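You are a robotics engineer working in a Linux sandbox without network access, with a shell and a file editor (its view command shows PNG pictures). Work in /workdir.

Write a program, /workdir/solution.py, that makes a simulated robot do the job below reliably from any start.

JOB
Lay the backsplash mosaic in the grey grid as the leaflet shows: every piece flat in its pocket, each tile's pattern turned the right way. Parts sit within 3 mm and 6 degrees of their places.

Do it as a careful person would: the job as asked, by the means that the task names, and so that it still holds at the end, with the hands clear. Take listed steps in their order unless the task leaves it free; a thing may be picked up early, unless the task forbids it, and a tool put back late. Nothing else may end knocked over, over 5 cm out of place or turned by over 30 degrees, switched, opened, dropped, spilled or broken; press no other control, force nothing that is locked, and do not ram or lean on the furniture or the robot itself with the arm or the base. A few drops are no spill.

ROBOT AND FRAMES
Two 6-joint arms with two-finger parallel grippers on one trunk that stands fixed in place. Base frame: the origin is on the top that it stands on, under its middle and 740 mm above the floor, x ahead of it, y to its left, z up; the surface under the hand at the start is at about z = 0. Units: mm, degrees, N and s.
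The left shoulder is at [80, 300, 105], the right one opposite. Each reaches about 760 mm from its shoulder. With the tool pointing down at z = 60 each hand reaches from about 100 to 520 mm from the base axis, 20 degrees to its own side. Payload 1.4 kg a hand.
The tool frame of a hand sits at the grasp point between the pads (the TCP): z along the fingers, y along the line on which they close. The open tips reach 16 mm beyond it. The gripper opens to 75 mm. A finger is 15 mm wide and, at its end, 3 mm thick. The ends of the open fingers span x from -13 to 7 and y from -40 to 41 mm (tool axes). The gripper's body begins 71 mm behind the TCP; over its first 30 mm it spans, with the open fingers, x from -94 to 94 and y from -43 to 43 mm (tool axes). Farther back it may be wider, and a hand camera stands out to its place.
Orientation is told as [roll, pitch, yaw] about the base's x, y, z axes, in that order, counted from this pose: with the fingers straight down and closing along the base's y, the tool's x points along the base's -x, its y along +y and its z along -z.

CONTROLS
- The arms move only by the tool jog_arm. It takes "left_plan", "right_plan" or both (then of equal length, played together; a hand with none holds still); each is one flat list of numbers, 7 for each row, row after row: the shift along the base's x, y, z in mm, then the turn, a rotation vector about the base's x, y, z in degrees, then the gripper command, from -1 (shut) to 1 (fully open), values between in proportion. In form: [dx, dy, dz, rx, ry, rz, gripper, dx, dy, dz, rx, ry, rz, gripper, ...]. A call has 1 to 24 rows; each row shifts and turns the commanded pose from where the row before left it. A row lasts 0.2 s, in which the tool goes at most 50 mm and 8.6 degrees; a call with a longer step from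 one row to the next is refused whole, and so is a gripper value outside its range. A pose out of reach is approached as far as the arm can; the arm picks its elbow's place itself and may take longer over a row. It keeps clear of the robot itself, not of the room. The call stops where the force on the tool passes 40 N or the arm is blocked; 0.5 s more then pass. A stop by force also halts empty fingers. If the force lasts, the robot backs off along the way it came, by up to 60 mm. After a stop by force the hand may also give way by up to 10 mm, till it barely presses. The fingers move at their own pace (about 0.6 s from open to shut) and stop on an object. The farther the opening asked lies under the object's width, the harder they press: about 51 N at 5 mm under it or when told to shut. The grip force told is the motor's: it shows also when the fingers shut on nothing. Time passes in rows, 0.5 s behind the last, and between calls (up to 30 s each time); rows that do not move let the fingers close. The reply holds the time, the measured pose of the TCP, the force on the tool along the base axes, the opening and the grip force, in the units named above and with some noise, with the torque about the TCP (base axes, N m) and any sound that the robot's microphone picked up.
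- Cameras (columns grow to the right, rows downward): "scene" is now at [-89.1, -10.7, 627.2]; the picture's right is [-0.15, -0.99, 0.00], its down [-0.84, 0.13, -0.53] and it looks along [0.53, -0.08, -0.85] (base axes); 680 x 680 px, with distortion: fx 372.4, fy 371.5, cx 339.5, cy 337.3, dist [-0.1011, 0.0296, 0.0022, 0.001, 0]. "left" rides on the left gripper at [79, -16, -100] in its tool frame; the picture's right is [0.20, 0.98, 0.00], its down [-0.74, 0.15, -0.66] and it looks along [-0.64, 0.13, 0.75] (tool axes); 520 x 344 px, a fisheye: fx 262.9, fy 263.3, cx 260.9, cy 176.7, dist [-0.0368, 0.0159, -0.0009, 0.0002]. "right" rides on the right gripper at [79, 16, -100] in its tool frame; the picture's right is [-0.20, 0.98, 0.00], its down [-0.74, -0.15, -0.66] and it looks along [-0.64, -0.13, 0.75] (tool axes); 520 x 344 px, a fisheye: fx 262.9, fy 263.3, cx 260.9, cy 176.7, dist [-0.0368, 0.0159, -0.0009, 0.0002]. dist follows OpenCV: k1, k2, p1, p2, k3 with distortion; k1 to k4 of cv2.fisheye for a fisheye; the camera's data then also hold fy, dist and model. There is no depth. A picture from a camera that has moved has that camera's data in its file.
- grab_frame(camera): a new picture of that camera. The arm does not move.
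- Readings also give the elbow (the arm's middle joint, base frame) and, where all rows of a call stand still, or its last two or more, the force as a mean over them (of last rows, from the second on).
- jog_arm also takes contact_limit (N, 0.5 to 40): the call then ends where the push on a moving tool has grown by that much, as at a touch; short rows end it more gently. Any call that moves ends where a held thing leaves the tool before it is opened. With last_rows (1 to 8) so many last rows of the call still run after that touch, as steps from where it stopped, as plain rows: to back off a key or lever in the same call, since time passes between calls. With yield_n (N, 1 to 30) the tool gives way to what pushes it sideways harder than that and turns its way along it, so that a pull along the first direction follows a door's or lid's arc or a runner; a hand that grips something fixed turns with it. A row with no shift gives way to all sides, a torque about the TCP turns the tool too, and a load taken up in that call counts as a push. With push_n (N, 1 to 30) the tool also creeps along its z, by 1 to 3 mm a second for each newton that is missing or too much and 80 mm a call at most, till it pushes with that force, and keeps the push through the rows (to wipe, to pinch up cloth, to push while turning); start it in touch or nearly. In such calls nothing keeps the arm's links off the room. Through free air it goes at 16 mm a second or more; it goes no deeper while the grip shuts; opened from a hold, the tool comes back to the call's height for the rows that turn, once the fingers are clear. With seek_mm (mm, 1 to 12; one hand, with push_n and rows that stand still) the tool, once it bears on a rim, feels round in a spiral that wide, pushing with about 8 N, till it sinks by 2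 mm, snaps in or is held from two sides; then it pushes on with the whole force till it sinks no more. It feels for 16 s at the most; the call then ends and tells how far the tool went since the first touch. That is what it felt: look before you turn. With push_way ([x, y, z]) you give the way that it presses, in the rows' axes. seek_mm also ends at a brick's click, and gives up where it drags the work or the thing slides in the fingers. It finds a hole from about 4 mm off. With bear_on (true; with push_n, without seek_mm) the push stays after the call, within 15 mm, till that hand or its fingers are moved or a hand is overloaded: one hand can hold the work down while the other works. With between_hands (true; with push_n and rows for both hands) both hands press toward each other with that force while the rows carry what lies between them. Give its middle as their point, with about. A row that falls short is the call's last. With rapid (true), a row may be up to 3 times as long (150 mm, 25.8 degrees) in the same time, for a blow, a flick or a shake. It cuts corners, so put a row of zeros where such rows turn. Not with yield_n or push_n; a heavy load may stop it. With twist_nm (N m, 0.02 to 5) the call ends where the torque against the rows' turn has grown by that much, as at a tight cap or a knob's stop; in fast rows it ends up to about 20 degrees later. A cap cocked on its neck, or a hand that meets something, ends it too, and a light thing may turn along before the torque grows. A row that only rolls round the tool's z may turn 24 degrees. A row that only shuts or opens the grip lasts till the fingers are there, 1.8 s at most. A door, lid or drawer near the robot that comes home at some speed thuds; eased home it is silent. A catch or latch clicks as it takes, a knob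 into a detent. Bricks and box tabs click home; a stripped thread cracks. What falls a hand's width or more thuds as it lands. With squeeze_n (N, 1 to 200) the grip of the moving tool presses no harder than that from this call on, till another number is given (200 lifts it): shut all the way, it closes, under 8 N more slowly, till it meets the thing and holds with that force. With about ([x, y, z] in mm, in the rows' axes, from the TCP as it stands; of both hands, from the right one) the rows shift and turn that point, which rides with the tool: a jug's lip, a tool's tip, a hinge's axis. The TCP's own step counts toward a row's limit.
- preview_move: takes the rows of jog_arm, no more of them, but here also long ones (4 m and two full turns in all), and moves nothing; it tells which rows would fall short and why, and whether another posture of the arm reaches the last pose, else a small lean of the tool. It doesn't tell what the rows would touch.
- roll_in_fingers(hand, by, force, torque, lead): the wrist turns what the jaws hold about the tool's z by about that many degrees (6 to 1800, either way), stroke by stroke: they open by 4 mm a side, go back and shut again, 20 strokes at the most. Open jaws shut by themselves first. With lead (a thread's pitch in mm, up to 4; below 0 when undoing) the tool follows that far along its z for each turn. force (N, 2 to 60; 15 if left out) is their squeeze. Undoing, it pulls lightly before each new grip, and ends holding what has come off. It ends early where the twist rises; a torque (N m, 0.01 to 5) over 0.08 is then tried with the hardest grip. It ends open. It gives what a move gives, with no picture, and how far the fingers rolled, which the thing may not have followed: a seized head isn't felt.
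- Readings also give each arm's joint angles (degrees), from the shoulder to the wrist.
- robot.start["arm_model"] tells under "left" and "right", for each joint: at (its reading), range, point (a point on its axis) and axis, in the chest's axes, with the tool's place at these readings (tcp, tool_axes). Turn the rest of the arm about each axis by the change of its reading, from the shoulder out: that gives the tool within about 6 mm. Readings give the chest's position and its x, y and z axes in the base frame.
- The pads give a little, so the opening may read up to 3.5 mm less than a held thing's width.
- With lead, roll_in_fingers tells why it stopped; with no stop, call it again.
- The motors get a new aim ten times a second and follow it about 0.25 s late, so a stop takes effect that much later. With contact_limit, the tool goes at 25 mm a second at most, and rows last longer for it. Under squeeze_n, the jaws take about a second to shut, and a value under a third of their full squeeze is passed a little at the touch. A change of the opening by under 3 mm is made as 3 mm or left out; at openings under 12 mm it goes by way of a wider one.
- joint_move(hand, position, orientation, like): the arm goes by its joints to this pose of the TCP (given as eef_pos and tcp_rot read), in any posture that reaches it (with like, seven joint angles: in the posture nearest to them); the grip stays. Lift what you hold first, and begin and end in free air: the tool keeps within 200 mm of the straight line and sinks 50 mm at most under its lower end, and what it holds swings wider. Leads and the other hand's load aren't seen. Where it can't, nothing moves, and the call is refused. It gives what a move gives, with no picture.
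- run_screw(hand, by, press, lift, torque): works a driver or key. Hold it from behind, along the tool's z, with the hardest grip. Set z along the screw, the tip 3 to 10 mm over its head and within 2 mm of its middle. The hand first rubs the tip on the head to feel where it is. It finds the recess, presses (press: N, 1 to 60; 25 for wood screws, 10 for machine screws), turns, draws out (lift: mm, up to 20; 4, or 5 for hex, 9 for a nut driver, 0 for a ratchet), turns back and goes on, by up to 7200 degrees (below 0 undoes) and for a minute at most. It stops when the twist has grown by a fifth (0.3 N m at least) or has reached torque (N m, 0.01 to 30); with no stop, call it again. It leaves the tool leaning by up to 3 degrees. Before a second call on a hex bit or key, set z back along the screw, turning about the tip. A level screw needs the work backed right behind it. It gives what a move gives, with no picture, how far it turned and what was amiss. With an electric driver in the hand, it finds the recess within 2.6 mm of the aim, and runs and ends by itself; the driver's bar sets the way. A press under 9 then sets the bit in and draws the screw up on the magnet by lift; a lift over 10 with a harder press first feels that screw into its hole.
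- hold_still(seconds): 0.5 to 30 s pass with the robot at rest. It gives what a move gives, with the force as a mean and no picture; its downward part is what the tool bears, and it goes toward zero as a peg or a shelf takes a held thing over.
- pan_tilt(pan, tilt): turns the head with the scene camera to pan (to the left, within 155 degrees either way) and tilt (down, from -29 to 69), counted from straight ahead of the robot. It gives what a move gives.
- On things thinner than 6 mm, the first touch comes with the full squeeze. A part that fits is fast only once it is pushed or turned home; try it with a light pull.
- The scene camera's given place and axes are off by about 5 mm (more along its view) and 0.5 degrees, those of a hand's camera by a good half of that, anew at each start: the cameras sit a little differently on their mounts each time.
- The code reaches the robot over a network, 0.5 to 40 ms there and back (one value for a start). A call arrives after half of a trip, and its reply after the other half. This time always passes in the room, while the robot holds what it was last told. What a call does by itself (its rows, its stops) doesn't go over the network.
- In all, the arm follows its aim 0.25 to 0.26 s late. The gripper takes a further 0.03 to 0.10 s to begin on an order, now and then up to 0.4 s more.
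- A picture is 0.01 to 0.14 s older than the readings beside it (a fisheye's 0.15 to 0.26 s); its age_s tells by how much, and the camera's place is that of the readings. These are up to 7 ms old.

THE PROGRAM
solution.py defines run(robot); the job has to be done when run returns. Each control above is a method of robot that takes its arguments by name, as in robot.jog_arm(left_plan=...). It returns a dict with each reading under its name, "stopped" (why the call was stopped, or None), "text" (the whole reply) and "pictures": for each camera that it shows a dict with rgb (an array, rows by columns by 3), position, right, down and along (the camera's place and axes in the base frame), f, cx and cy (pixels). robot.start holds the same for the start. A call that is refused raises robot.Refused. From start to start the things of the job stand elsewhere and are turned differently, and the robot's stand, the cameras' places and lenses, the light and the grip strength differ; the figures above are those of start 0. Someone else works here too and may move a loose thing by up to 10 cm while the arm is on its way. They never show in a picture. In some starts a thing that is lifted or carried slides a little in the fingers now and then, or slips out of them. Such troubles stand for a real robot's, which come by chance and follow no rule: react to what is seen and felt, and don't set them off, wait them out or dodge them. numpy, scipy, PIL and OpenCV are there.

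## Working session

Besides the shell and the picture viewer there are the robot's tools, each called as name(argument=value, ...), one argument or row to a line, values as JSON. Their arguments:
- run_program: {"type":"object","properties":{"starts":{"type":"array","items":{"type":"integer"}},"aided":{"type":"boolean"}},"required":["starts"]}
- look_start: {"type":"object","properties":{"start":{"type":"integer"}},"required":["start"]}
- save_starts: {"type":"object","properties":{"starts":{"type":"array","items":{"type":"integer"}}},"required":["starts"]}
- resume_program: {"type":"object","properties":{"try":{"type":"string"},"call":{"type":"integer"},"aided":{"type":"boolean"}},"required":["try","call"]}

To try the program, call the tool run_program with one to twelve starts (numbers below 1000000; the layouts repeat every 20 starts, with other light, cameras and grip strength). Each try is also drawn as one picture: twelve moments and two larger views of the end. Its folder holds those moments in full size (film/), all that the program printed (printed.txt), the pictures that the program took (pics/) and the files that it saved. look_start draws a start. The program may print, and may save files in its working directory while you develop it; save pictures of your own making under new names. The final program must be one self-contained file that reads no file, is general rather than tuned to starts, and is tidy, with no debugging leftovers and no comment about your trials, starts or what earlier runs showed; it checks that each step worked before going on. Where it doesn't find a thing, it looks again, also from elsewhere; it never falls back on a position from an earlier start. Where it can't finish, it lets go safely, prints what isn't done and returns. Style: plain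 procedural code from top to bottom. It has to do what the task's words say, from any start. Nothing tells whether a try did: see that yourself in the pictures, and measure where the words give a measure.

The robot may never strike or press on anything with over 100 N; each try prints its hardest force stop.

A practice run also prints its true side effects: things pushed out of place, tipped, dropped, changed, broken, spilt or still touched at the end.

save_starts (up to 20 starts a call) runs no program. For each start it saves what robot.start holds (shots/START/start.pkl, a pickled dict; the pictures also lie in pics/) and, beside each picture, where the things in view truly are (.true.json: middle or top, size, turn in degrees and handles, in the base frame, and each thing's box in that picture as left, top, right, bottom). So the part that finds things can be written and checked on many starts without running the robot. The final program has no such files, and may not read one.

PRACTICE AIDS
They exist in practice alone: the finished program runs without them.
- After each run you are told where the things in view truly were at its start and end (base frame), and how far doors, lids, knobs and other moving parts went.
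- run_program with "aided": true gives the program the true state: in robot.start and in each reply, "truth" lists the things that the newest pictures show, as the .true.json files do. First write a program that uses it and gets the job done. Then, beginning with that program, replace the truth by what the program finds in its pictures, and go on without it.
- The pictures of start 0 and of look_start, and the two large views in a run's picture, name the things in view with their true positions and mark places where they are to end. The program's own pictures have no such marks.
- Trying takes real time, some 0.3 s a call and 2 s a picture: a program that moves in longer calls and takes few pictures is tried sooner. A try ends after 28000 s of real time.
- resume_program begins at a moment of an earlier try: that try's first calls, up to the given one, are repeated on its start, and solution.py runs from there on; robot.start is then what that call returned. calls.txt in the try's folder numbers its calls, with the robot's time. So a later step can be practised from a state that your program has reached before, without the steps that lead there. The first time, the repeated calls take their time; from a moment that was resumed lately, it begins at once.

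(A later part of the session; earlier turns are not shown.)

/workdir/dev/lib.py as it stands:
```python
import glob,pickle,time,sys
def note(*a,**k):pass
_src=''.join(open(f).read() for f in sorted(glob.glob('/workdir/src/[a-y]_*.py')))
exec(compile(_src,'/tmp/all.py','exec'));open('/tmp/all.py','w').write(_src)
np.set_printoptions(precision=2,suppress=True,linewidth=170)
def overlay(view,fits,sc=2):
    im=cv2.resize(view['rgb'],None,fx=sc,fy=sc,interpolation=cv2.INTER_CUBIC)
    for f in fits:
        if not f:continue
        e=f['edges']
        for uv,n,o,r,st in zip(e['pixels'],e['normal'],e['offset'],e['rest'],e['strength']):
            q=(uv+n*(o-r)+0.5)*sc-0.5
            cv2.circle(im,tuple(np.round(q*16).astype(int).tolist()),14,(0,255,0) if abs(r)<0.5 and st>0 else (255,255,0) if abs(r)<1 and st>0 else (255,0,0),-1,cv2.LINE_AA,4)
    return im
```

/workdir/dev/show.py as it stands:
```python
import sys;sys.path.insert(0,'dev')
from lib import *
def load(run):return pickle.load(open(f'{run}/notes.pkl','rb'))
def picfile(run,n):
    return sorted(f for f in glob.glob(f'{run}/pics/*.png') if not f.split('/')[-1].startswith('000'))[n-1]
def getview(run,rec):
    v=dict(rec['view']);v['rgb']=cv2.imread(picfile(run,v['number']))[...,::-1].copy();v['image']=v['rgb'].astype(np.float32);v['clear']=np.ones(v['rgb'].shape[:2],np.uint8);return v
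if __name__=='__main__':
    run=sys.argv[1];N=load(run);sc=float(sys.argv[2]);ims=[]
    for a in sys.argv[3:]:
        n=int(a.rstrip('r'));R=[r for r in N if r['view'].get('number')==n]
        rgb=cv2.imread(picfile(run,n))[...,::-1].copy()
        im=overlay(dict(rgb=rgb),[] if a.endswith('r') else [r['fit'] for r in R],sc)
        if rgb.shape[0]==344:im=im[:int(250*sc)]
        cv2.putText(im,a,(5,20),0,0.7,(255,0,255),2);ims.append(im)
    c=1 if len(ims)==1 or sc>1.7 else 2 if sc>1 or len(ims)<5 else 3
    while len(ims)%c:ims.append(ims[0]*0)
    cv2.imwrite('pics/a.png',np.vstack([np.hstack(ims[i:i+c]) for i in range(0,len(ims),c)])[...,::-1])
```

```bash
cd /workdir; grep -v -E "^      settle|survey|^     #" runs/008_start0/log.txt | cut -c1-150
```

```text
grid [290.95 -61.12  16.  ] 0.21943861085131555
calibrated left [0, 1, 2, 3, 4, 5] 6 [-6.73  2.28  4.8  -0.13 -0.09  0.05]
calibrated right [0, 1, 2, 3, 4, 5] 6 [-1.4  -1.12  0.94 -0.03 -0.05 -0.  ]
blue piece at (52, 78) ('left', 0, 180, 0, np.float64(1.5)) [355. 126.]
   locate blue 0.91 0.99 [-0.33  3.82  1.4   0.14  0.42 -1.75]
   close 0.98 [ 0.96 -0.08 -0.18  0.27  0.27 -0.3 ] [355.21 129.96  30.22] 0.8
   hand 0.99 [ 0.47  0.12 -0.24 -0.7   0.35  0.38] gap 46.9 F [-2.2, 2.9, -1.8]
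   hand 0.98 [ 0.46  0.13 -0.2  -0.57  0.66  0.38] gap 46.9 F [2.4, -1.5, -0.5]
   hand 0.97 [ 0.41  0.14 -0.31 -0.47  0.24  0.37] gap 46.9 F [1.5, 4.0, 23.7]
   servo True [ 1.18 -0.27] [1.22 0.32] [ 9.75 10.32  9.6  10.17] 0.8
   hand 0.97 [ 0.41  0.14 -0.4  -0.51 -0.28  0.32] gap 46.9 F [1.9, 1.5, 26.4]
   servo True [ 1.24 -0.59] [1.33 0.68] [9.55 9.82 9.42 9.68] 0.8
   hand 0.97 [ 0.41  0.15 -0.4  -0.54 -0.71  0.3 ] gap 46.9 F [1.4, 3.8, 26.1]
   servo True [1.86 0.38] [1.91 0.44] [ 9.96 10.29  9.81 10.15] 0.8
   hand 0.98 [ 0.44  0.14 -0.42 -0.64 -0.96  0.31] gap 46.9 F [1.5, 2.8, 25.8]
   servo True [2.1 1. ] [2.1 1. ] [ 9.87 10.32  9.79 10.24] 0.8
   hand 1.0 [ 0.41  0.07 -0.52 -0.87 -1.07  0.46] gap 46.9 F [3.2, -0.3, 27.8]
   servo True [2.75 1.17] [2.87 1.29] [ 9.68  9.92  9.89 10.12] 0.8
   hand 0.99 [ 0.37  0.06 -0.57 -1.15 -1.21  0.57] gap 46.9 F [2.1, 0.1, 26.3]
   servo True [2.93 0.83] [2.99 0.89] [9.42 9.82 9.47 9.87] 0.8
   SEAT 0.92 [-5.21 -1.92  8.35  3.34 -0.96 -1.9 ] [10.16  7.35  9.39  6.59]
   preview ('right', 0, 270, 0, np.float64(3.5)) right hand would fall short: row 13 (row 13: the arm would meet the robot's body; short by 32.0 mm an
yellow piece at (52, 26) ('right', 0, 270, 0, np.float64(2.0)) [ 356. -326.]
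   locate yellow 0.93 0.99 [ 2.03 -4.67  0.72 -0.19  0.24 -0.22]
   close 0.99 [-0.5  -0.3  -0.18  0.08  0.14 -0.09] [ 357.57 -330.75   29.54] 0.4
   hand 0.95 [ 0.13 -0.19 -0.3   0.06 -0.08  0.09] gap 47.0 F [0.0, 0.5, -0.7]
   hand 0.89 [ 0.13 -0.19 -0.29  0.04  0.07  0.05] gap 47.0 F [0.6, 0.2, -0.1]
   hand 0.97 [ 0.84 -0.39 -1.26  0.4   1.04  0.04] gap 47.0 F [0.0, -0.9, 0.3]
   servo True [0.06 0.94] [0.06 0.95] [5.01 5.91 4.81 5.71] 0.8
   hand 0.94 [ 0.41 -0.29 -0.66  0.25  0.58  0.08] gap 47.0 F [0.6, -0.3, -0.1]
   servo True [-0.74 -0.76] [0.75 0.77] [3.78 3.4  3.8  3.42] 0.8
   SEAT 0.9 [-0.17  0.23  0.31  0.31  1.62  0.72] [-0.22 -0.5   1.13  0.86]
   preview ('right', 0, 270, 0, np.float64(4.6)) right hand would fall short: row 13 (row 13: the arm would meet the robot's body; short by 41.0 mm an
   preview ('right', -7, 270, 0, np.float64(5.8)) right hand would fall short: row 13 (row 13: the arm would meet the robot's body; short by 41.0 mm a
   preview ('right', 7, 270, 0, np.float64(6.2)) right hand would fall short: row 13 (row 13: the arm would meet the robot's body; short by 35.0 mm an
yellow piece at (52, -26) ('left', -7, 270, 0, np.float64(6.1)) [269. 126.]
   locate yellow 0.87 0.98 [ 9.68 12.89 -5.74  0.58 -0.55  0.51]
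   close 0.93 [ 3.06  3.65 -0.45  0.63 -0.17  0.32] [281.33 142.07  22.81] 1.4
   hand 0.92 [-1.72 -0.64  0.2  -0.26  0.24  0.16] gap 47.0 F [-1.1, 1.8, 3.8]
   hand 0.93 [-1.82 -0.69  0.11 -0.39  3.   -0.04] gap 47.0 F [2.7, 0.6, 21.4]
   hand 0.56 [ 1.8  -0.21 -0.05 -0.16 -2.6  -0.  ] gap 47.0 F [2.4, 2.1, 29.6]
   servo False [ 3.53 -0.16] [3.61 0.43] [25.11 19.15 25.09 19.13] 8.3
   hand 0.51 [ 1.78 -0.17 -0.05 -0.24 -2.67  0.09] gap 47.0 F [1.2, -1.6, 26.8]
   servo False [ 0.25 -0.14] [0.27 0.15] [23.61 23.   23.04 22.43] 7.1
   SEAT 0.13 [ 0.07  1.11  0.1   0.16  0.01 -0.41] [0.03 0.03 0.16 0.16]
blue piece at (52, -78) ('right', 0, 270, 0, np.float64(4.0)) [187. 126.]
   locate blue 0.92 0.99 [-0.92  2.6  -0.5  -0.13 -0.23 -2.67]
   close 1.0 [ 0.    0.11  0.24 -0.11 -0.    0.14] [185.66 128.25  28.74] 0.3
   hand 0.94 [ 0.13 -0.08  0.47 -0.16 -0.13  0.18] gap 47.0 F [2.2, 0.9, -0.4]
   hand 0.99 [ 0.15 -0.03  0.41 -0.17 -0.1   0.11] gap 47.0 F [0.2, -0.5, 0.9]
   hand 0.97 [ 0.35 -0.01  0.13 -0.13  0.18  0.18] gap 47.0 F [-1.5, -1.3, 0.1]
   servo True [ 1.08 -0.15] [1.11 0.18] [6.44 6.7  6.38 6.64] 6.1
   hand 0.95 [ 0.19 -0.07  0.4  -0.2   0.06  0.16] gap 47.0 F [-0.5, -0.3, 0.2]
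   servo True [ 0.09 -0.36] [0.09 0.36] [5.93 5.62 5.96 5.65] 6.3
   SEAT 0.97 [-1.61 -0.15  1.53  0.18  4.45  0.12] [-0.38  3.34 -0.21  3.51]
green piece at (0, 78) ('right', 0, 0, 0, np.float64(2.2)) [ 271. -248.]
   locate green 0.91 0.99 [ 0.93 -3.81  1.84 -0.78  0.14 -0.3 ]
   close 1.0 [-0.28  0.19 -0.39 -0.07  0.02 -0.22] [ 271.96 -252.08   30.45] 0.9
   hand 0.92 [-0.24  0.13  0.35 -0.31 -0.48 -0.24] gap 46.8 F [-3.0, -2.3, -0.6]
   hand 0.88 [-0.23  0.09  0.32 -0.41 -0.73 -0.26] gap 46.8 F [-0.7, -0.4, -0.6]
   hand 0.94 [-0.09  0.01 -0.01  0.02 -1.28 -0.04] gap 46.8 F [3.3, 0.1, 10.1]
   servo True [0.87 0.78] [1.01 0.92] [5.23 5.22 5.84 5.82] 0.8
   hand 0.92 [-0.13  0.02  0.07  0.03 -2.08 -0.13] gap 46.8 F [3.0, 1.8, 13.9]
   servo True [0.35 0.66] [0.37 0.68] [4.78 4.9  5.44 5.56] 0.8
   SEAT 0.88 [ 0.59  1.16  4.85 -1.5  -2.83  1.57] [4.35 3.05 6.69 5.39]
red piece at (0, 26) ('right', 0, 270, 0, np.float64(3.2)) [ 272. -328.]
   locate red 0.91 1.0 [ 0.48 -2.87  0.96 -0.17  0.95  3.11]
   close 1.0 [-0.02  0.17 -0.04 -0.    0.06 -0.07] [ 272.5  -331.17   29.92] 1.0
   hand 0.9 [ 0.47  0.19  0.08  0.26  0.29 -0.03] gap 47.0 F [-0.7, -1.9, -0.5]
   hand 0.91 [ 0.64  0.04 -0.07  0.03  0.53  0.16] gap 47.0 F [0.0, -0.1, 0.7]
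   hand 0.86 [ 0.75  0.08 -0.21  0.01  0.39  0.12] gap 47.0 F [0.3, 0.1, 1.0]
   servo True [ 0.37 -0.98] [0.38 0.99] [7.14 6.86 7.1  6.82] 6.6
   hand 0.83 [ 0.66  0.09 -0.52  0.23 -1.71  0.04] gap 47.0 F [0.6, -0.2, -0.1]
   servo True [-0.49 -0.09] [0.56 0.18] [7.74 5.98 7.59 5.83] 6.7
   SEAT 0.83 [-0.76 -0.79  2.49 -2.34  1.37  1.41] [0.94 2.89 2.12 4.07]
red piece at (0, -26) ('left', -7, 270, 0, np.float64(4.6)) [356. 206.]
   locate red 0.9 0.94 [ 1.2   9.37 -7.06  1.39  0.28 -1.24]
   close 0.3 [ 1.98 -1.22 -1.87  0.03  0.25  0.44] [359.04 214.37  20.07] 1.5
red piece at (0, -26) ('left', -7, 270, 0, np.float64(4.6)) [357. 216.]
   locate red 0.92 0.95 [-1.71  3.48 -3.13 -0.02  0.12  0.69]
   close 0.94 [ 3.91  1.27 -0.01  0.35 -0.06 -0.41] [359.24 220.34  18.79] 1.8
   hand 0.79 [-1.23 -0.18 -0.71 -0.46  0.02  0.1 ] gap 46.8 F [1.6, -0.8, -0.9]
   hand 0.74 [-2.11 -0.26 -0.49 -0.23  7.44  0.29] gap 46.8 F [0.2, -1.8, 15.7]
   hand 0.52 [ 1.41 -0.55  0.89  0.29  4.17 -0.43] gap 47.0 F [-0.9, 2.8, 27.1]
   servo False [2.22 1.98] [2.59 2.42] [16.14 12.83 16.3  13.  ] 8.5
   hand 0.47 [ 1.04 -0.15  0.27 -0.2   1.71  0.1 ] gap 47.0 F [-0.9, 3.2, 27.7]
LOST 47.0
```

View /workdir/runs/008_start0/film.png

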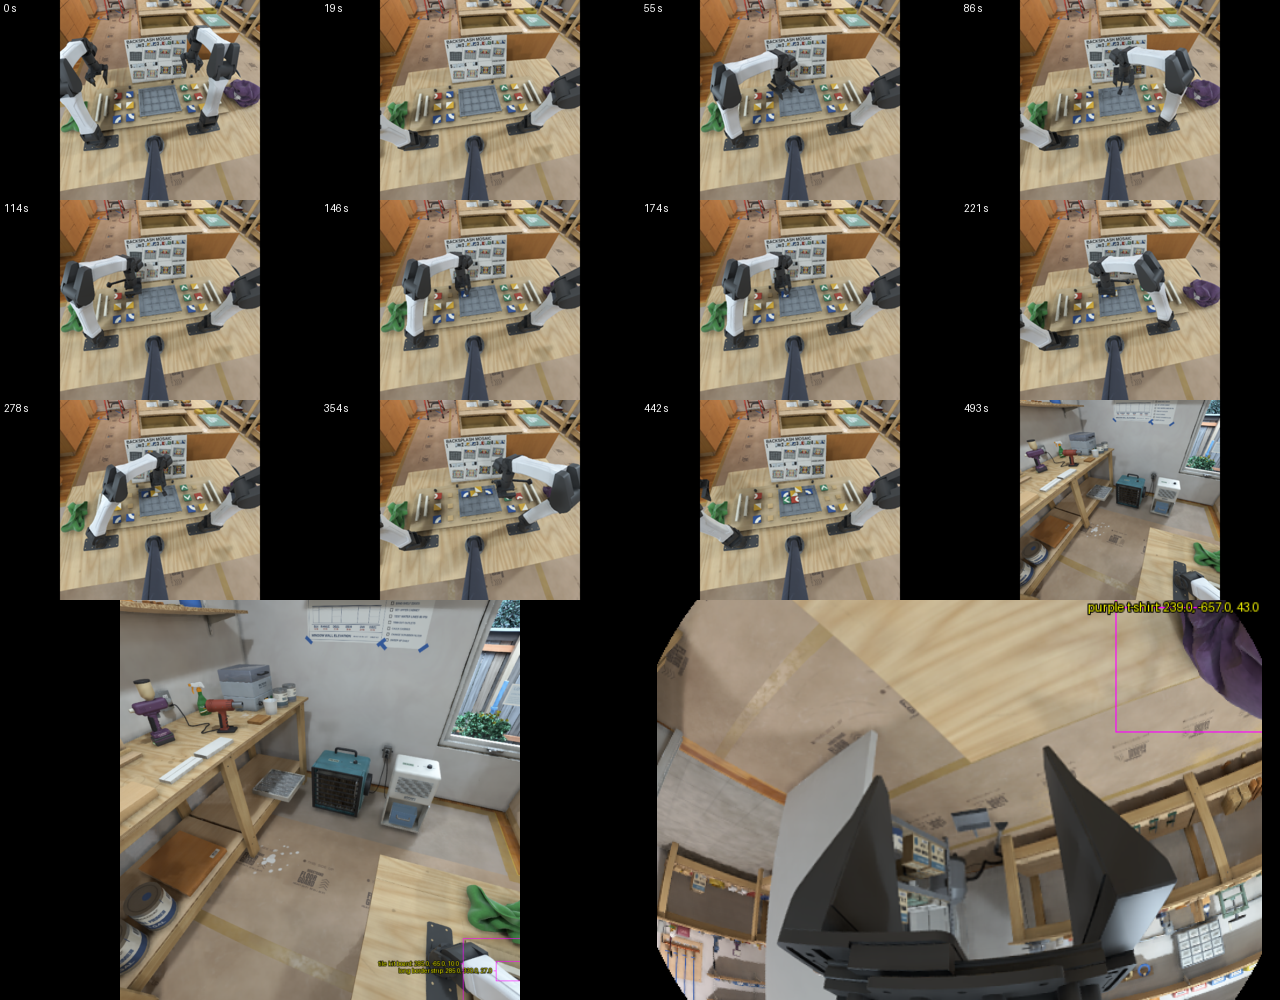

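```bash
cd /workdir && grep -v -E "survey" runs/008_start0/log.txt | cut -c1-150 | sed -n '2,8p;17,60p'; python3 dev/show.py runs/008_start0 1.5 17 18 19 20
```

```text
     #3 mount (0.96, 122, array([ 6.72, -2.27, -4.82,  0.13,  0.09, -0.05]))
     #3 grid (0.8, 227, array([  7.03,  -4.45, -13.49,  -2.68,  -1.19,  -1.38]))
     #4 grid (0.81, 189, array([-15.51, -10.98,  14.06,  -0.14,  -0.62,  -0.56]))
     #5 grid (0.96, 250, array([ 3.98,  0.05,  0.93, -0.48, -0.46,  0.17]))
     #6 grid (0.89, 218, array([ 0.99,  0.99,  1.57, -0.23, -0.14,  0.17]))
     #7 grid (0.83, 193, array([ 4.04,  1.2 ,  0.62, -0.04, -0.4 , -0.58]))
     #8 grid (0.93, 193, array([-8.67, -2.36,  1.65,  0.82, -0.12,  0.54]))
calibrated right [0, 1, 2, 3, 4, 5] 6 [-1.4  -1.12  0.94 -0.03 -0.05 -0.  ]
blue piece at (52, 78) ('left', 0, 180, 0, np.float64(1.5)) [355. 126.]
     #15 grid (0.96, 157, array([ 2.02,  1.92, -3.33,  0.48, -0.1 ,  0.49]))
   locate blue 0.91 0.99 [-0.33  3.82  1.4   0.14  0.42 -1.75]
     #16 grid (0.97, 114, array([ 2.46,  1.44, -1.34,  0.09, -0.45,  0.11]))
   close 0.98 [ 0.96 -0.08 -0.18  0.27  0.27 -0.3 ] [355.21 129.96  30.22] 0.8
      settle [ 0.54 -0.14 -0.35  0.19 -0.1  -0.24] [0. 0. 0. 0. 0. 0.]
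     #17 grid (0.65, 140, array([-1.69, -0.02,  0.19,  0.02,  0.06, -0.29]))
   hand 0.99 [ 0.47  0.12 -0.24 -0.7   0.35  0.38] gap 46.9 F [-2.2, 2.9, -1.8]
     #18 grid (0.68, 141, array([ 0.36,  0.71, -0.73,  0.7 , -0.16, -0.39]))
   hand 0.98 [ 0.46  0.13 -0.2  -0.57  0.66  0.38] gap 46.9 F [2.4, -1.5, -0.5]
      settle [ 0.82 -1.16 -6.56  0.12  0.15 -0.01] [ 0.05  0.08 -0.05 -0.01  0.13 -0.1 ]
      settle [ 0.98 -1.11 -5.65  0.22 -0.05  0.1 ] [ 0.07  0.56  0.11 -0.53  0.12 -0.09]
      settle [ 1.24 -1.2  -4.84  0.22 -0.15  0.3 ] [ 0.13  0.8   0.24 -0.8   0.25  0.02]
      settle [ 1.4  -0.73 -5.    0.22 -0.25  0.2 ] [ 0.19  0.8   0.32 -0.8   0.42  0.26]
     #19 grid (0.7, 148, array([-0.21,  0.29, -0.8 ,  0.42,  0.01, -0.15]))
   hand 0.97 [ 0.41  0.14 -0.31 -0.47  0.24  0.37] gap 46.9 F [1.5, 4.0, 23.7]
   servo True [ 1.18 -0.27] [1.22 0.32] [ 9.75 10.32  9.6  10.17] 0.8
      settle [ 2.14 -0.97 -4.64  0.17 -0.32  0.09] [ 0.23  0.8   0.51 -0.8   0.63  0.41]
      settle [ 2.46 -0.66 -4.57  0.07 -0.32  0.08] [ 0.26  0.8   0.57 -0.8   0.8   0.47]
      settle [ 2.59 -0.63 -4.42  0.16 -0.31 -0.01] [ 0.22  0.8   0.68 -0.8   0.8   0.48]
      settle [ 2.75 -0.92 -4.19  0.15 -0.41 -0.02] [ 0.2   0.8   0.68 -0.8   0.8   0.44]
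     #20 grid (0.65, 127, array([-1.59,  0.27, -1.35,  0.27,  0.06, -0.2 ]))
   hand 0.97 [ 0.41  0.14 -0.4  -0.51 -0.28  0.32] gap 46.9 F [1.9, 1.5, 26.4]
   servo True [ 1.24 -0.59] [1.33 0.68] [9.55 9.82 9.42 9.68] 0.8
      settle [ 1.77 -0.79 -4.74  0.4   0.07 -0.2 ] [ 0.2   0.8   0.66 -0.8   0.8   0.41]
      settle [ 1.77 -0.38 -5.42  0.42 -0.03 -0.2 ] [ 0.22  0.8   0.37 -0.8   0.8   0.31]
      settle [ 1.92 -0.19 -5.08  0.32 -0.14 -0.1 ] [ 0.24  0.8   0.26 -0.8   0.8   0.19]
      settle [ 1.97 -0.02 -5.41  0.33 -0.24 -0.11] [ 0.23  0.8   0.27 -0.8   0.8   0.11]
     #21 grid (0.69, 146, array([-0.29,  0.32, -0.77,  0.17, -0.01, -0.06]))
   hand 0.97 [ 0.41  0.15 -0.4  -0.54 -0.71  0.3 ] gap 46.9 F [1.4, 3.8, 26.1]
   servo True [1.86 0.38] [1.91 0.44] [ 9.96 10.29  9.81 10.15] 0.8
      settle [ 1.95  0.12 -5.54  0.6  -0.13 -0.12] [ 0.22  0.8   0.39 -0.8   0.8   0.03]
      settle [ 2.14  0.76 -6.01  0.61 -0.13 -0.02] [ 0.24  0.8   0.29 -0.8   0.8  -0.04]
      settle [ 2.32  0.84 -5.9   0.61 -0.13 -0.02] [ 0.21  0.8   0.31 -0.8   0.8  -0.09]
      settle [ 2.21  0.64 -5.78  0.61 -0.13 -0.02] [ 0.17  0.8   0.3  -0.8   0.8  -0.17]
     #22 grid (0.68, 147, array([-0.31,  0.21, -0.42,  0.1 , -0.01, -0.06]))
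   hand 0.98 [ 0.44  0.14 -0.42 -0.64 -0.96  0.31] gap 46.9 F [1.5, 2.8, 25.8]
   servo True [2.1 1. ] [2.1 1. ] [ 9.87 10.32  9.79 10.24] 0.8
      settle [ 1.99  0.85 -6.33  0.84 -0.11 -0.01] [ 0.14  0.8   0.27 -0.8   0.8  -0.22]
      settle [ 2.2   0.8  -6.32  0.74 -0.01  0.09] [ 0.15  0.8   0.19 -0.8   0.8  -0.23]
      settle [ 2.24  1.11 -6.56  0.55 -0.22  0.09] [ 0.11  0.8   0.09 -0.8   0.8  -0.23]
      settle [ 2.46  0.8  -6.01  0.54 -0.31  0.08] [ 0.05  0.8   0.3  -0.8   0.8  -0.25]
     #23 grid (0.7, 150, array([ 0.03,  0.24,  0.04,  0.04, -0.03, -0.02]))
```

View /workdir/pics/a.png

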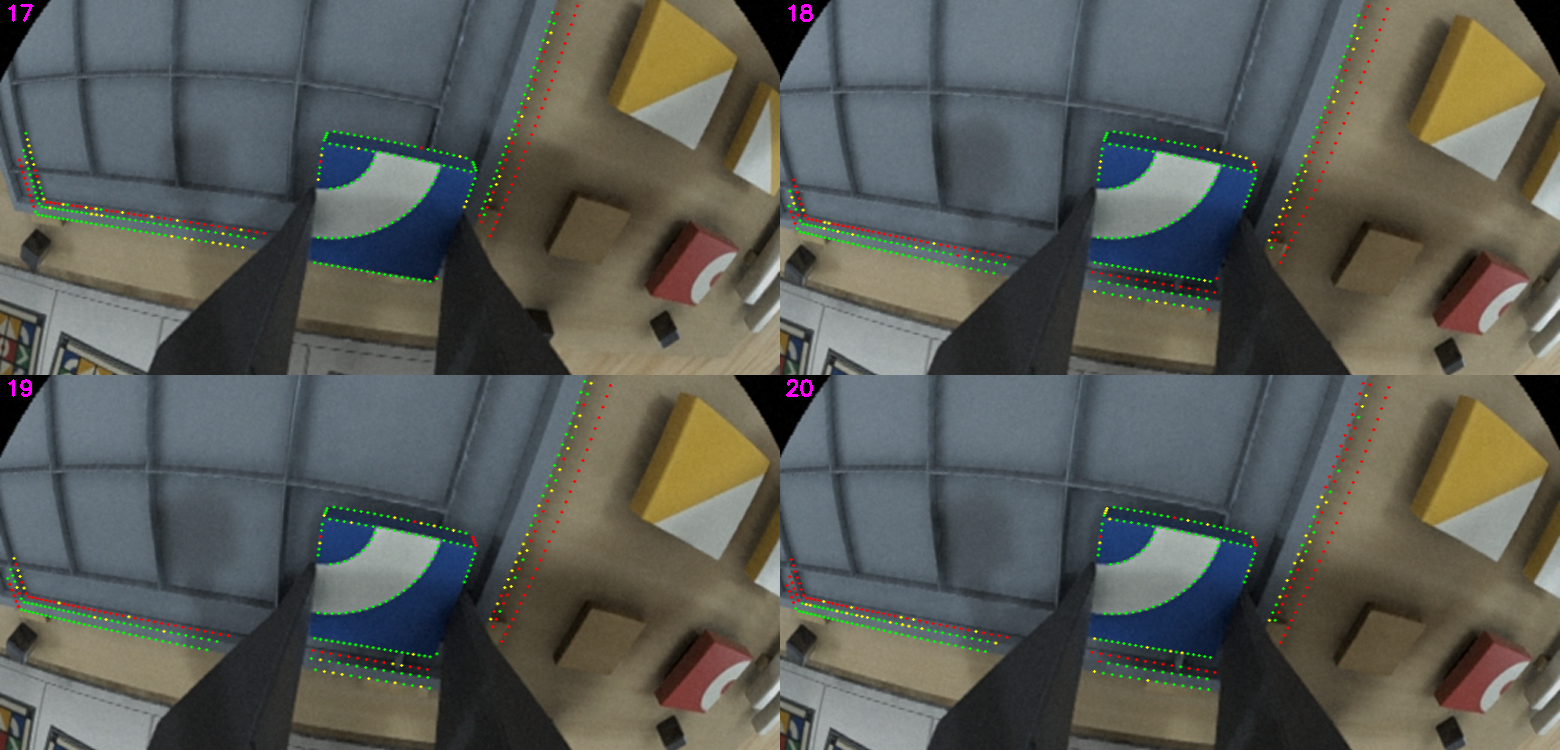

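```bash
cd /workdir && grep -v -E "^      settle|survey|^     #|hand|preview|close" runs/008_start2/log.txt | cut -c1-130; grep -E "^     #" runs/008_start2/log.txt | head -14; grep hand runs/008_start2/log.txt | tail -5;  grep settle runs/008_start2/log.txt | sed -n 1,24p
```

```text
grid [ 343.61 -103.99   16.  ] 0.29530064322268884
calibrated left [0, 2, 3, 4, 5, 1] 6 [ 2.38  0.18 -3.96 -0.3   0.01  0.16]
calibrated right [0, 1, 2, 3, 4, 5] 6 [-1.6   1.16 -1.54  0.15 -0.07 -0.14]
blue piece at (52, 78) ('left', -22, 180, 0, np.float64(12.5)) [408.  89.]
   locate blue 0.76 0.86 [-52.58  -8.14  -4.77   1.73   0.62   1.62]
blue piece at (52, 78) ('right', -7, 180, 0, np.float64(2.9)) [234.  87.]
   locate blue 0.81 1.0 [-11.9   -3.84  12.04   0.43  -0.13  -2.27]
   servo True [ 0.25 -0.5 ] [0.25 0.51] [2.28 2.46 2.5  2.68] 0.8
   SEAT 0.86 [-2.91  1.2   3.56  0.15  1.26  0.59] [3.11 2.97 4.16 4.02]
yellow piece at (52, 26) ('right', 0, 270, 0, np.float64(1.8)) [ 403. -373.]
   locate yellow 0.93 0.93 [ 9.56  0.02 -2.31  0.08  0.65  0.2 ]
   servo True [-0.03 -0.93] [0.19 1.12] [5.79 2.96 5.38 2.55] 0.8
   servo True [-1.03  1.2 ] [1.25 1.48] [2.09 5.16 2.4  5.47] 0.8
   servo True [ 0.15 -0.75] [0.16 0.77] [4.42 4.1  4.34 4.02] 0.8
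   SEAT 0.92 [-0.24  0.8   0.45  0.54  0.84  0.52] [ 0.34 -0.12  1.04  0.57]
yellow piece at (52, -26) ('right', -7, 0, 0, np.float64(3.8)) [320.  87.]
   locate yellow 0.95 0.98 [ 2.17 -0.34  0.21  0.02  0.06 -0.69]
   servo True [-0.15 -0.64] [0.21 0.7 ] [3.48 3.51 3.06 3.1 ] 0.8
   SEAT 0.99 [ 0.55 -1.47  1.13 -4.77 -0.29  0.72] [ 3.26  3.06 -0.73 -0.93]
blue piece at (52, -78) ('right', 0, 0, 0, np.float64(2.4)) [ 233. -297.]
   locate blue 0.94 1.0 [ 2.77 -0.67  0.3  -0.07 -0.13 -1.6 ]
   servo True [-1.6  -1.95] [1.79 2.14] [3.75 3.27 3.78 3.3 ] 0.8
   servo True [-1.33 -1.4 ] [1.37 1.44] [4.73 4.81 4.32 4.39] 0.8
   servo True [-1.25 -1.47] [1.28 1.5 ] [4.87 4.6  4.49 4.23] 0.8
   servo True [-1.82 -1.68] [1.87 1.73] [4.31 3.93 4.04 3.65] 0.8
   servo True [-1.81 -2.  ] [1.85 2.04] [3.47 3.28 3.3  3.11] 0.8
   servo True [-1.34 -1.69] [1.38 1.73] [4.75 4.25 4.17 3.67] 0.8
   SEAT 0.82 [-0.67 -1.    1.97 -1.12 -0.39  0.36] [2.6  2.28 1.66 1.34]
green piece at (0, 78) ('right', 0, 0, 0, np.float64(1.9)) [ 319. -295.]
   locate green 0.92 0.99 [ 5.31 -0.71  2.44 -1.34 -0.33 -0.48]
   servo True [0.64 0.23] [0.7 0.3] [4.96 5.14 5.16 5.34] 0.8
   SEAT 0.81 [ 1.65  1.    3.58  0.11 -3.75  1.88] [2.02 2.04 5.16 5.18]
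red piece at (0, 26) ('right', 0, 270, 0, np.float64(2.9)) [ 319. -377.]
   locate red 0.91 1.0 [ 7.69  2.02  0.89 -0.02  0.61  3.45]
   servo True [0.4 0.5] [0.44 0.55] [8.44 6.82 7.85 6.23] 6.4
   SEAT 0.87 [-1.22 -0.83  1.89 -0.91  0.25  1.32] [1.4  2.16 1.62 2.38]
green piece at (0, -78) ('right', 0, 180, 0, np.float64(1.4)) [ 405. -297.]
   locate green 0.9 0.98 [ 5.33  2.59 -0.39 -0.68 -0.    2.86]
   servo True [-0.94  0.79] [0.95 0.8 ] [7.03 7.09 6.02 6.08] 0.8
   servo True [-0.03  1.29] [0.2  1.43] [7.2  7.25 4.73 4.78] 0.8
   servo True [1.62 1.24] [1.68 1.29] [3.04 3.23 4.25 4.45] 0.8
   servo True [1.9 1.3] [1.95 1.35] [2.96 3.2  3.96 4.2 ] 0.8
   servo True [2.02 1.45] [2.03 1.46] [2.78 3.21 3.67 4.1 ] 0.8
   servo True [2.07 1.47] [2.08 1.47] [2.85 3.37 3.5  4.02] 0.8
   SEAT 0.82 [-1.39 -1.83  1.9  -1.56 -0.14 -0.6 ] [1.31 2.62 1.19 2.5 ]
blue piece at (-52, 78) ('left', -7, 90, 0, np.float64(3.3)) [234. 169.]
   locate blue 0.82 0.79 [-32.09 -14.45 -14.93  -0.41  -1.18   1.  ]
yellow piece at (-52, 26) ('left', -14, 90, 0, np.float64(6.3)) [320. 169.]
   locate yellow 0.45 0.38 [-56.84 -10.07   1.62  -0.01  -0.12   0.61]
   locate yellow 0.4 0.38 [-65.73  22.    -0.28  -0.11  -0.12 131.12]
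yellow piece at (-52, 26) ('left', -14, 90, 0, np.float64(6.3)) [318. 169.]
   locate yellow 0.42 0.43 [-52.29  -8.58   0.82   0.03  -0.03   0.34]
   locate yellow 0.4 0.44 [-61.59  22.79   0.32  -0.09  -0.1  130.89]
yellow piece at (-52, 26) ('left', -14, 90, 0, np.float64(6.3)) [318. 169.]
   locate yellow 0.4 0.39 [-62.99  22.27   1.11  -0.04  -0.14 130.87]
   locate yellow 0.4 0.47 [-52.76  -9.14   1.04   0.07  -0.05  -1.15]
yellow piece at (-52, 26) ('right', 0, 90, 0, np.float64(2.0)) [ 233. -373.]
   locate yellow 0.92 0.69 [ 4.51  0.72  5.57 -2.83 -0.62  2.74]
   servo True [-0.69 -0.13] [0.81 0.27] [4.67 6.78 4.2  6.31] 0.8
   servo True [-0.55  0.02] [0.63 0.11] [5.   6.74 4.65 6.4 ] 0.8
   SEAT 0.96 [ 2.52  0.96  5.31 -0.78 -2.13 -0.46] [4.1  5.88 4.75 6.54]
blue piece at (-52, -78) ('right', -22, 0, 0, np.float64(12.7)) [408.  89.]
   locate blue 0.88 1.0 [-2.31 -2.43 -0.62 -0.95 -0.23 -2.03]
   servo True [ 0.81 -0.22] [1.14 0.48] [3.94 3.81 7.69 7.56] 0.8
   servo True [ 2.1  -0.01] [2.19 0.03] [3.89 3.7  7.38 7.19] 0.8
   servo True [2.44 0.15] [2.5  0.16] [3.76 3.79 6.93 6.96] 0.8
   servo True [0.59 2.58] [0.73 2.65] [3.98 4.83 1.16 2.01] 0.8
   servo True [2.08 0.37] [2.17 0.41] [2.97 2.79 6.58 6.4 ] 0.8
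LOST 46.9
     #3 mount (0.95, 119, array([-2.39, -0.19,  3.95,  0.3 , -0.01, -0.16]))
     #3 grid (0.54, 179, array([45.09,  5.85, -7.65,  1.62,  0.9 , -2.91]))
     #4 grid (0.44, 132, array([ 2.1 , -0.15,  5.45,  0.26,  0.41,  0.85]))
     #4 grid (0.43, 122, array([-3.43,  0.14,  5.56,  0.12, -0.48,  0.56]))
     #4 grid (0.43, 121, array([-4.49,  0.08,  5.48,  0.1 , -0.62,  0.65]))
     #4 grid (0.39, 112, array([ 6.66, -0.17,  2.08,  0.57,  0.15,  0.8 ]))
     #4 grid (0.45, 131, array([6.47, 0.06, 5.08, 0.19, 1.09, 0.92]))
     #5 grid (0.34, 81, array([ 0.36, -3.02,  0.67, -0.57,  0.04,  0.03]))
     #5 grid (0.26, 67, array([-3.39, -1.43,  3.43, -0.98, -0.3 , -0.24]))
     #5 grid (0.26, 54, array([ 0.52,  8.44, -1.2 , -0.03, -0.36,  0.46]))
     #5 grid (0.52, 138, array([ 7.46, -6.58,  2.72,  1.48,  2.7 ,  1.99]))
     #6 grid (0.54, 163, array([ 3.62, -3.4 ,  3.3 , -0.81,  0.28, -0.47]))
     #7 grid (0.46, 104, array([-0.63,  1.13,  5.91,  0.1 , -0.85, -0.24]))
     #7 grid (0.68, 166, array([-16.72,  -8.87,  -6.61,  -1.56,   2.46,  -0.5 ]))
   hand 0.92 [ 0.76  0.19 -0.94  0.09 -9.91  0.31] gap 46.9 F [-2.9, -0.6, 18.2]
   hand 0.91 [  0.75   0.17  -1.23   0.34 -13.56   0.13] gap 46.9 F [-0.5, -1.3, 22.2]
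   hand 0.5 [ 1.97  0.96 -0.88 -0.44 -9.82  0.55] gap 46.9 F [-0.5, -1.1, 21.4]
   hand 0.89 [  0.38   0.09  -1.61   0.01 -14.06   0.45] gap 46.9 F [0.1, -1.9, 16.6]
   hand 0.44 [ 2.02  1.1  -0.33  0.3  -8.49  0.36] gap 46.9 F [2.2, -0.8, 14.5]
      settle [ 0.78  0.41  1.4   0.23 -0.41  0.16] [0. 0. 0. 0. 0. 0.]
      settle [0.99 1.68 1.57 0.21 0.19 0.04] [ 0.03 -0.15  0.05 -0.11  0.16 -0.1 ]
      settle [-0.55 -0.53 -1.93 -0.28  0.24  0.13] [-0.05  0.02 -0.45  0.14 -0.01 -0.18]
      settle [-0.23 -0.27 -0.03 -0.01  0.01  0.01] [-0.06  0.17 -0.41  0.17 -0.09 -0.25]
      settle [ 0.25  0.87  1.22 -0.06 -0.04 -0.23] [-0.05  0.13 -0.35  0.15 -0.09 -0.25]
      settle [ 0.73 -0.21  0.51  0.04 -0.03  0.18] [ 0.01  0.21 -0.65  0.39 -0.03 -0.06]
      settle [-0.89 -0.41 -0.06  0.04 -0.04 -0.13] [-0.04  0.25 -0.78  0.45 -0.06 -0.21]
      settle [-0.21 -0.38  0.53  0.03 -0.14 -0.12] [-0.03  0.07 -0.48  0.3  -0.05 -0.12]
      settle [-0.26 -0.71 -0.44 -0.15  0.17 -0.14] [-0.03 -0.09 -0.3   0.2  -0.01 -0.06]
      settle [ 0.08  0.09  0.95 -0.17 -0.03 -0.04] [-0.05  0.   -0.34  0.24  0.1   0.  ]
      settle [-0.15 -0.21 -1.5  -0.05  0.08  0.07] [ 0.01 -0.05 -0.39  0.31  0.2   0.09]
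      settle [ 0.35 -0.57 -1.   -0.05  0.09  0.17] [ 0.    0.01 -0.27  0.18  0.19  0.04]
      settle [0.02 0.02 0.58 0.15 0.06 0.07] [-0.05  0.07 -0.22  0.14  0.18 -0.12]
      settle [-1.19 -1.09  1.08 -0.15  0.12 -0.13] [-0.09  0.03 -0.25  0.19  0.08 -0.19]
      settle [-0.69  0.11 -0.05 -0.06  0.11 -0.03] [-0.09 -0.1  -0.18  0.36  0.11 -0.11]
      settle [ 0.    0.74  0.5   0.15  0.19 -0.04] [-0.06 -0.09 -0.19  0.42  0.1  -0.06]
      settle [-0.34  0.09 -0.24  0.12 -0.1   0.07] [-0.07  0.   -0.41  0.59 -0.05 -0.05]
      settle [ 1.42  1.82 -0.28  0.52 -0.25  0.18] [-0.05 -0.12 -0.2   0.41 -0.07 -0.07]
      settle [ 1.43 -0.64 -0.2  -0.17 -0.11 -0.01] [-0.06 -0.13 -0.19  0.1  -0.22 -0.18]
      settle [ 0.25 -0.27 -0.6  -0.27 -0.01 -0.01] [-0.13 -0.01 -0.34  0.14 -0.11 -0.25]
      settle [-1.88 -0.66  0.04  0.03  0.11  0.1 ] [-0.1   0.11 -0.41  0.19  0.02 -0.23]
      settle [-0.54 -0.6   0.13 -0.07  0.11 -0.01] [-0.04 -0.14  0.02  0.04 -0.04 -0.22]
      settle [ 0.98  0.72 -0.    0.07  0.01  0.05] [-0.05 -0.19  0.08  0.09 -0.07 -0.22]
      settle [-0.15 -0.21  0.22  0.18  0.   -0.06] [-0.05 -0.05 -0.11  0.14 -0.11 -0.24]
```

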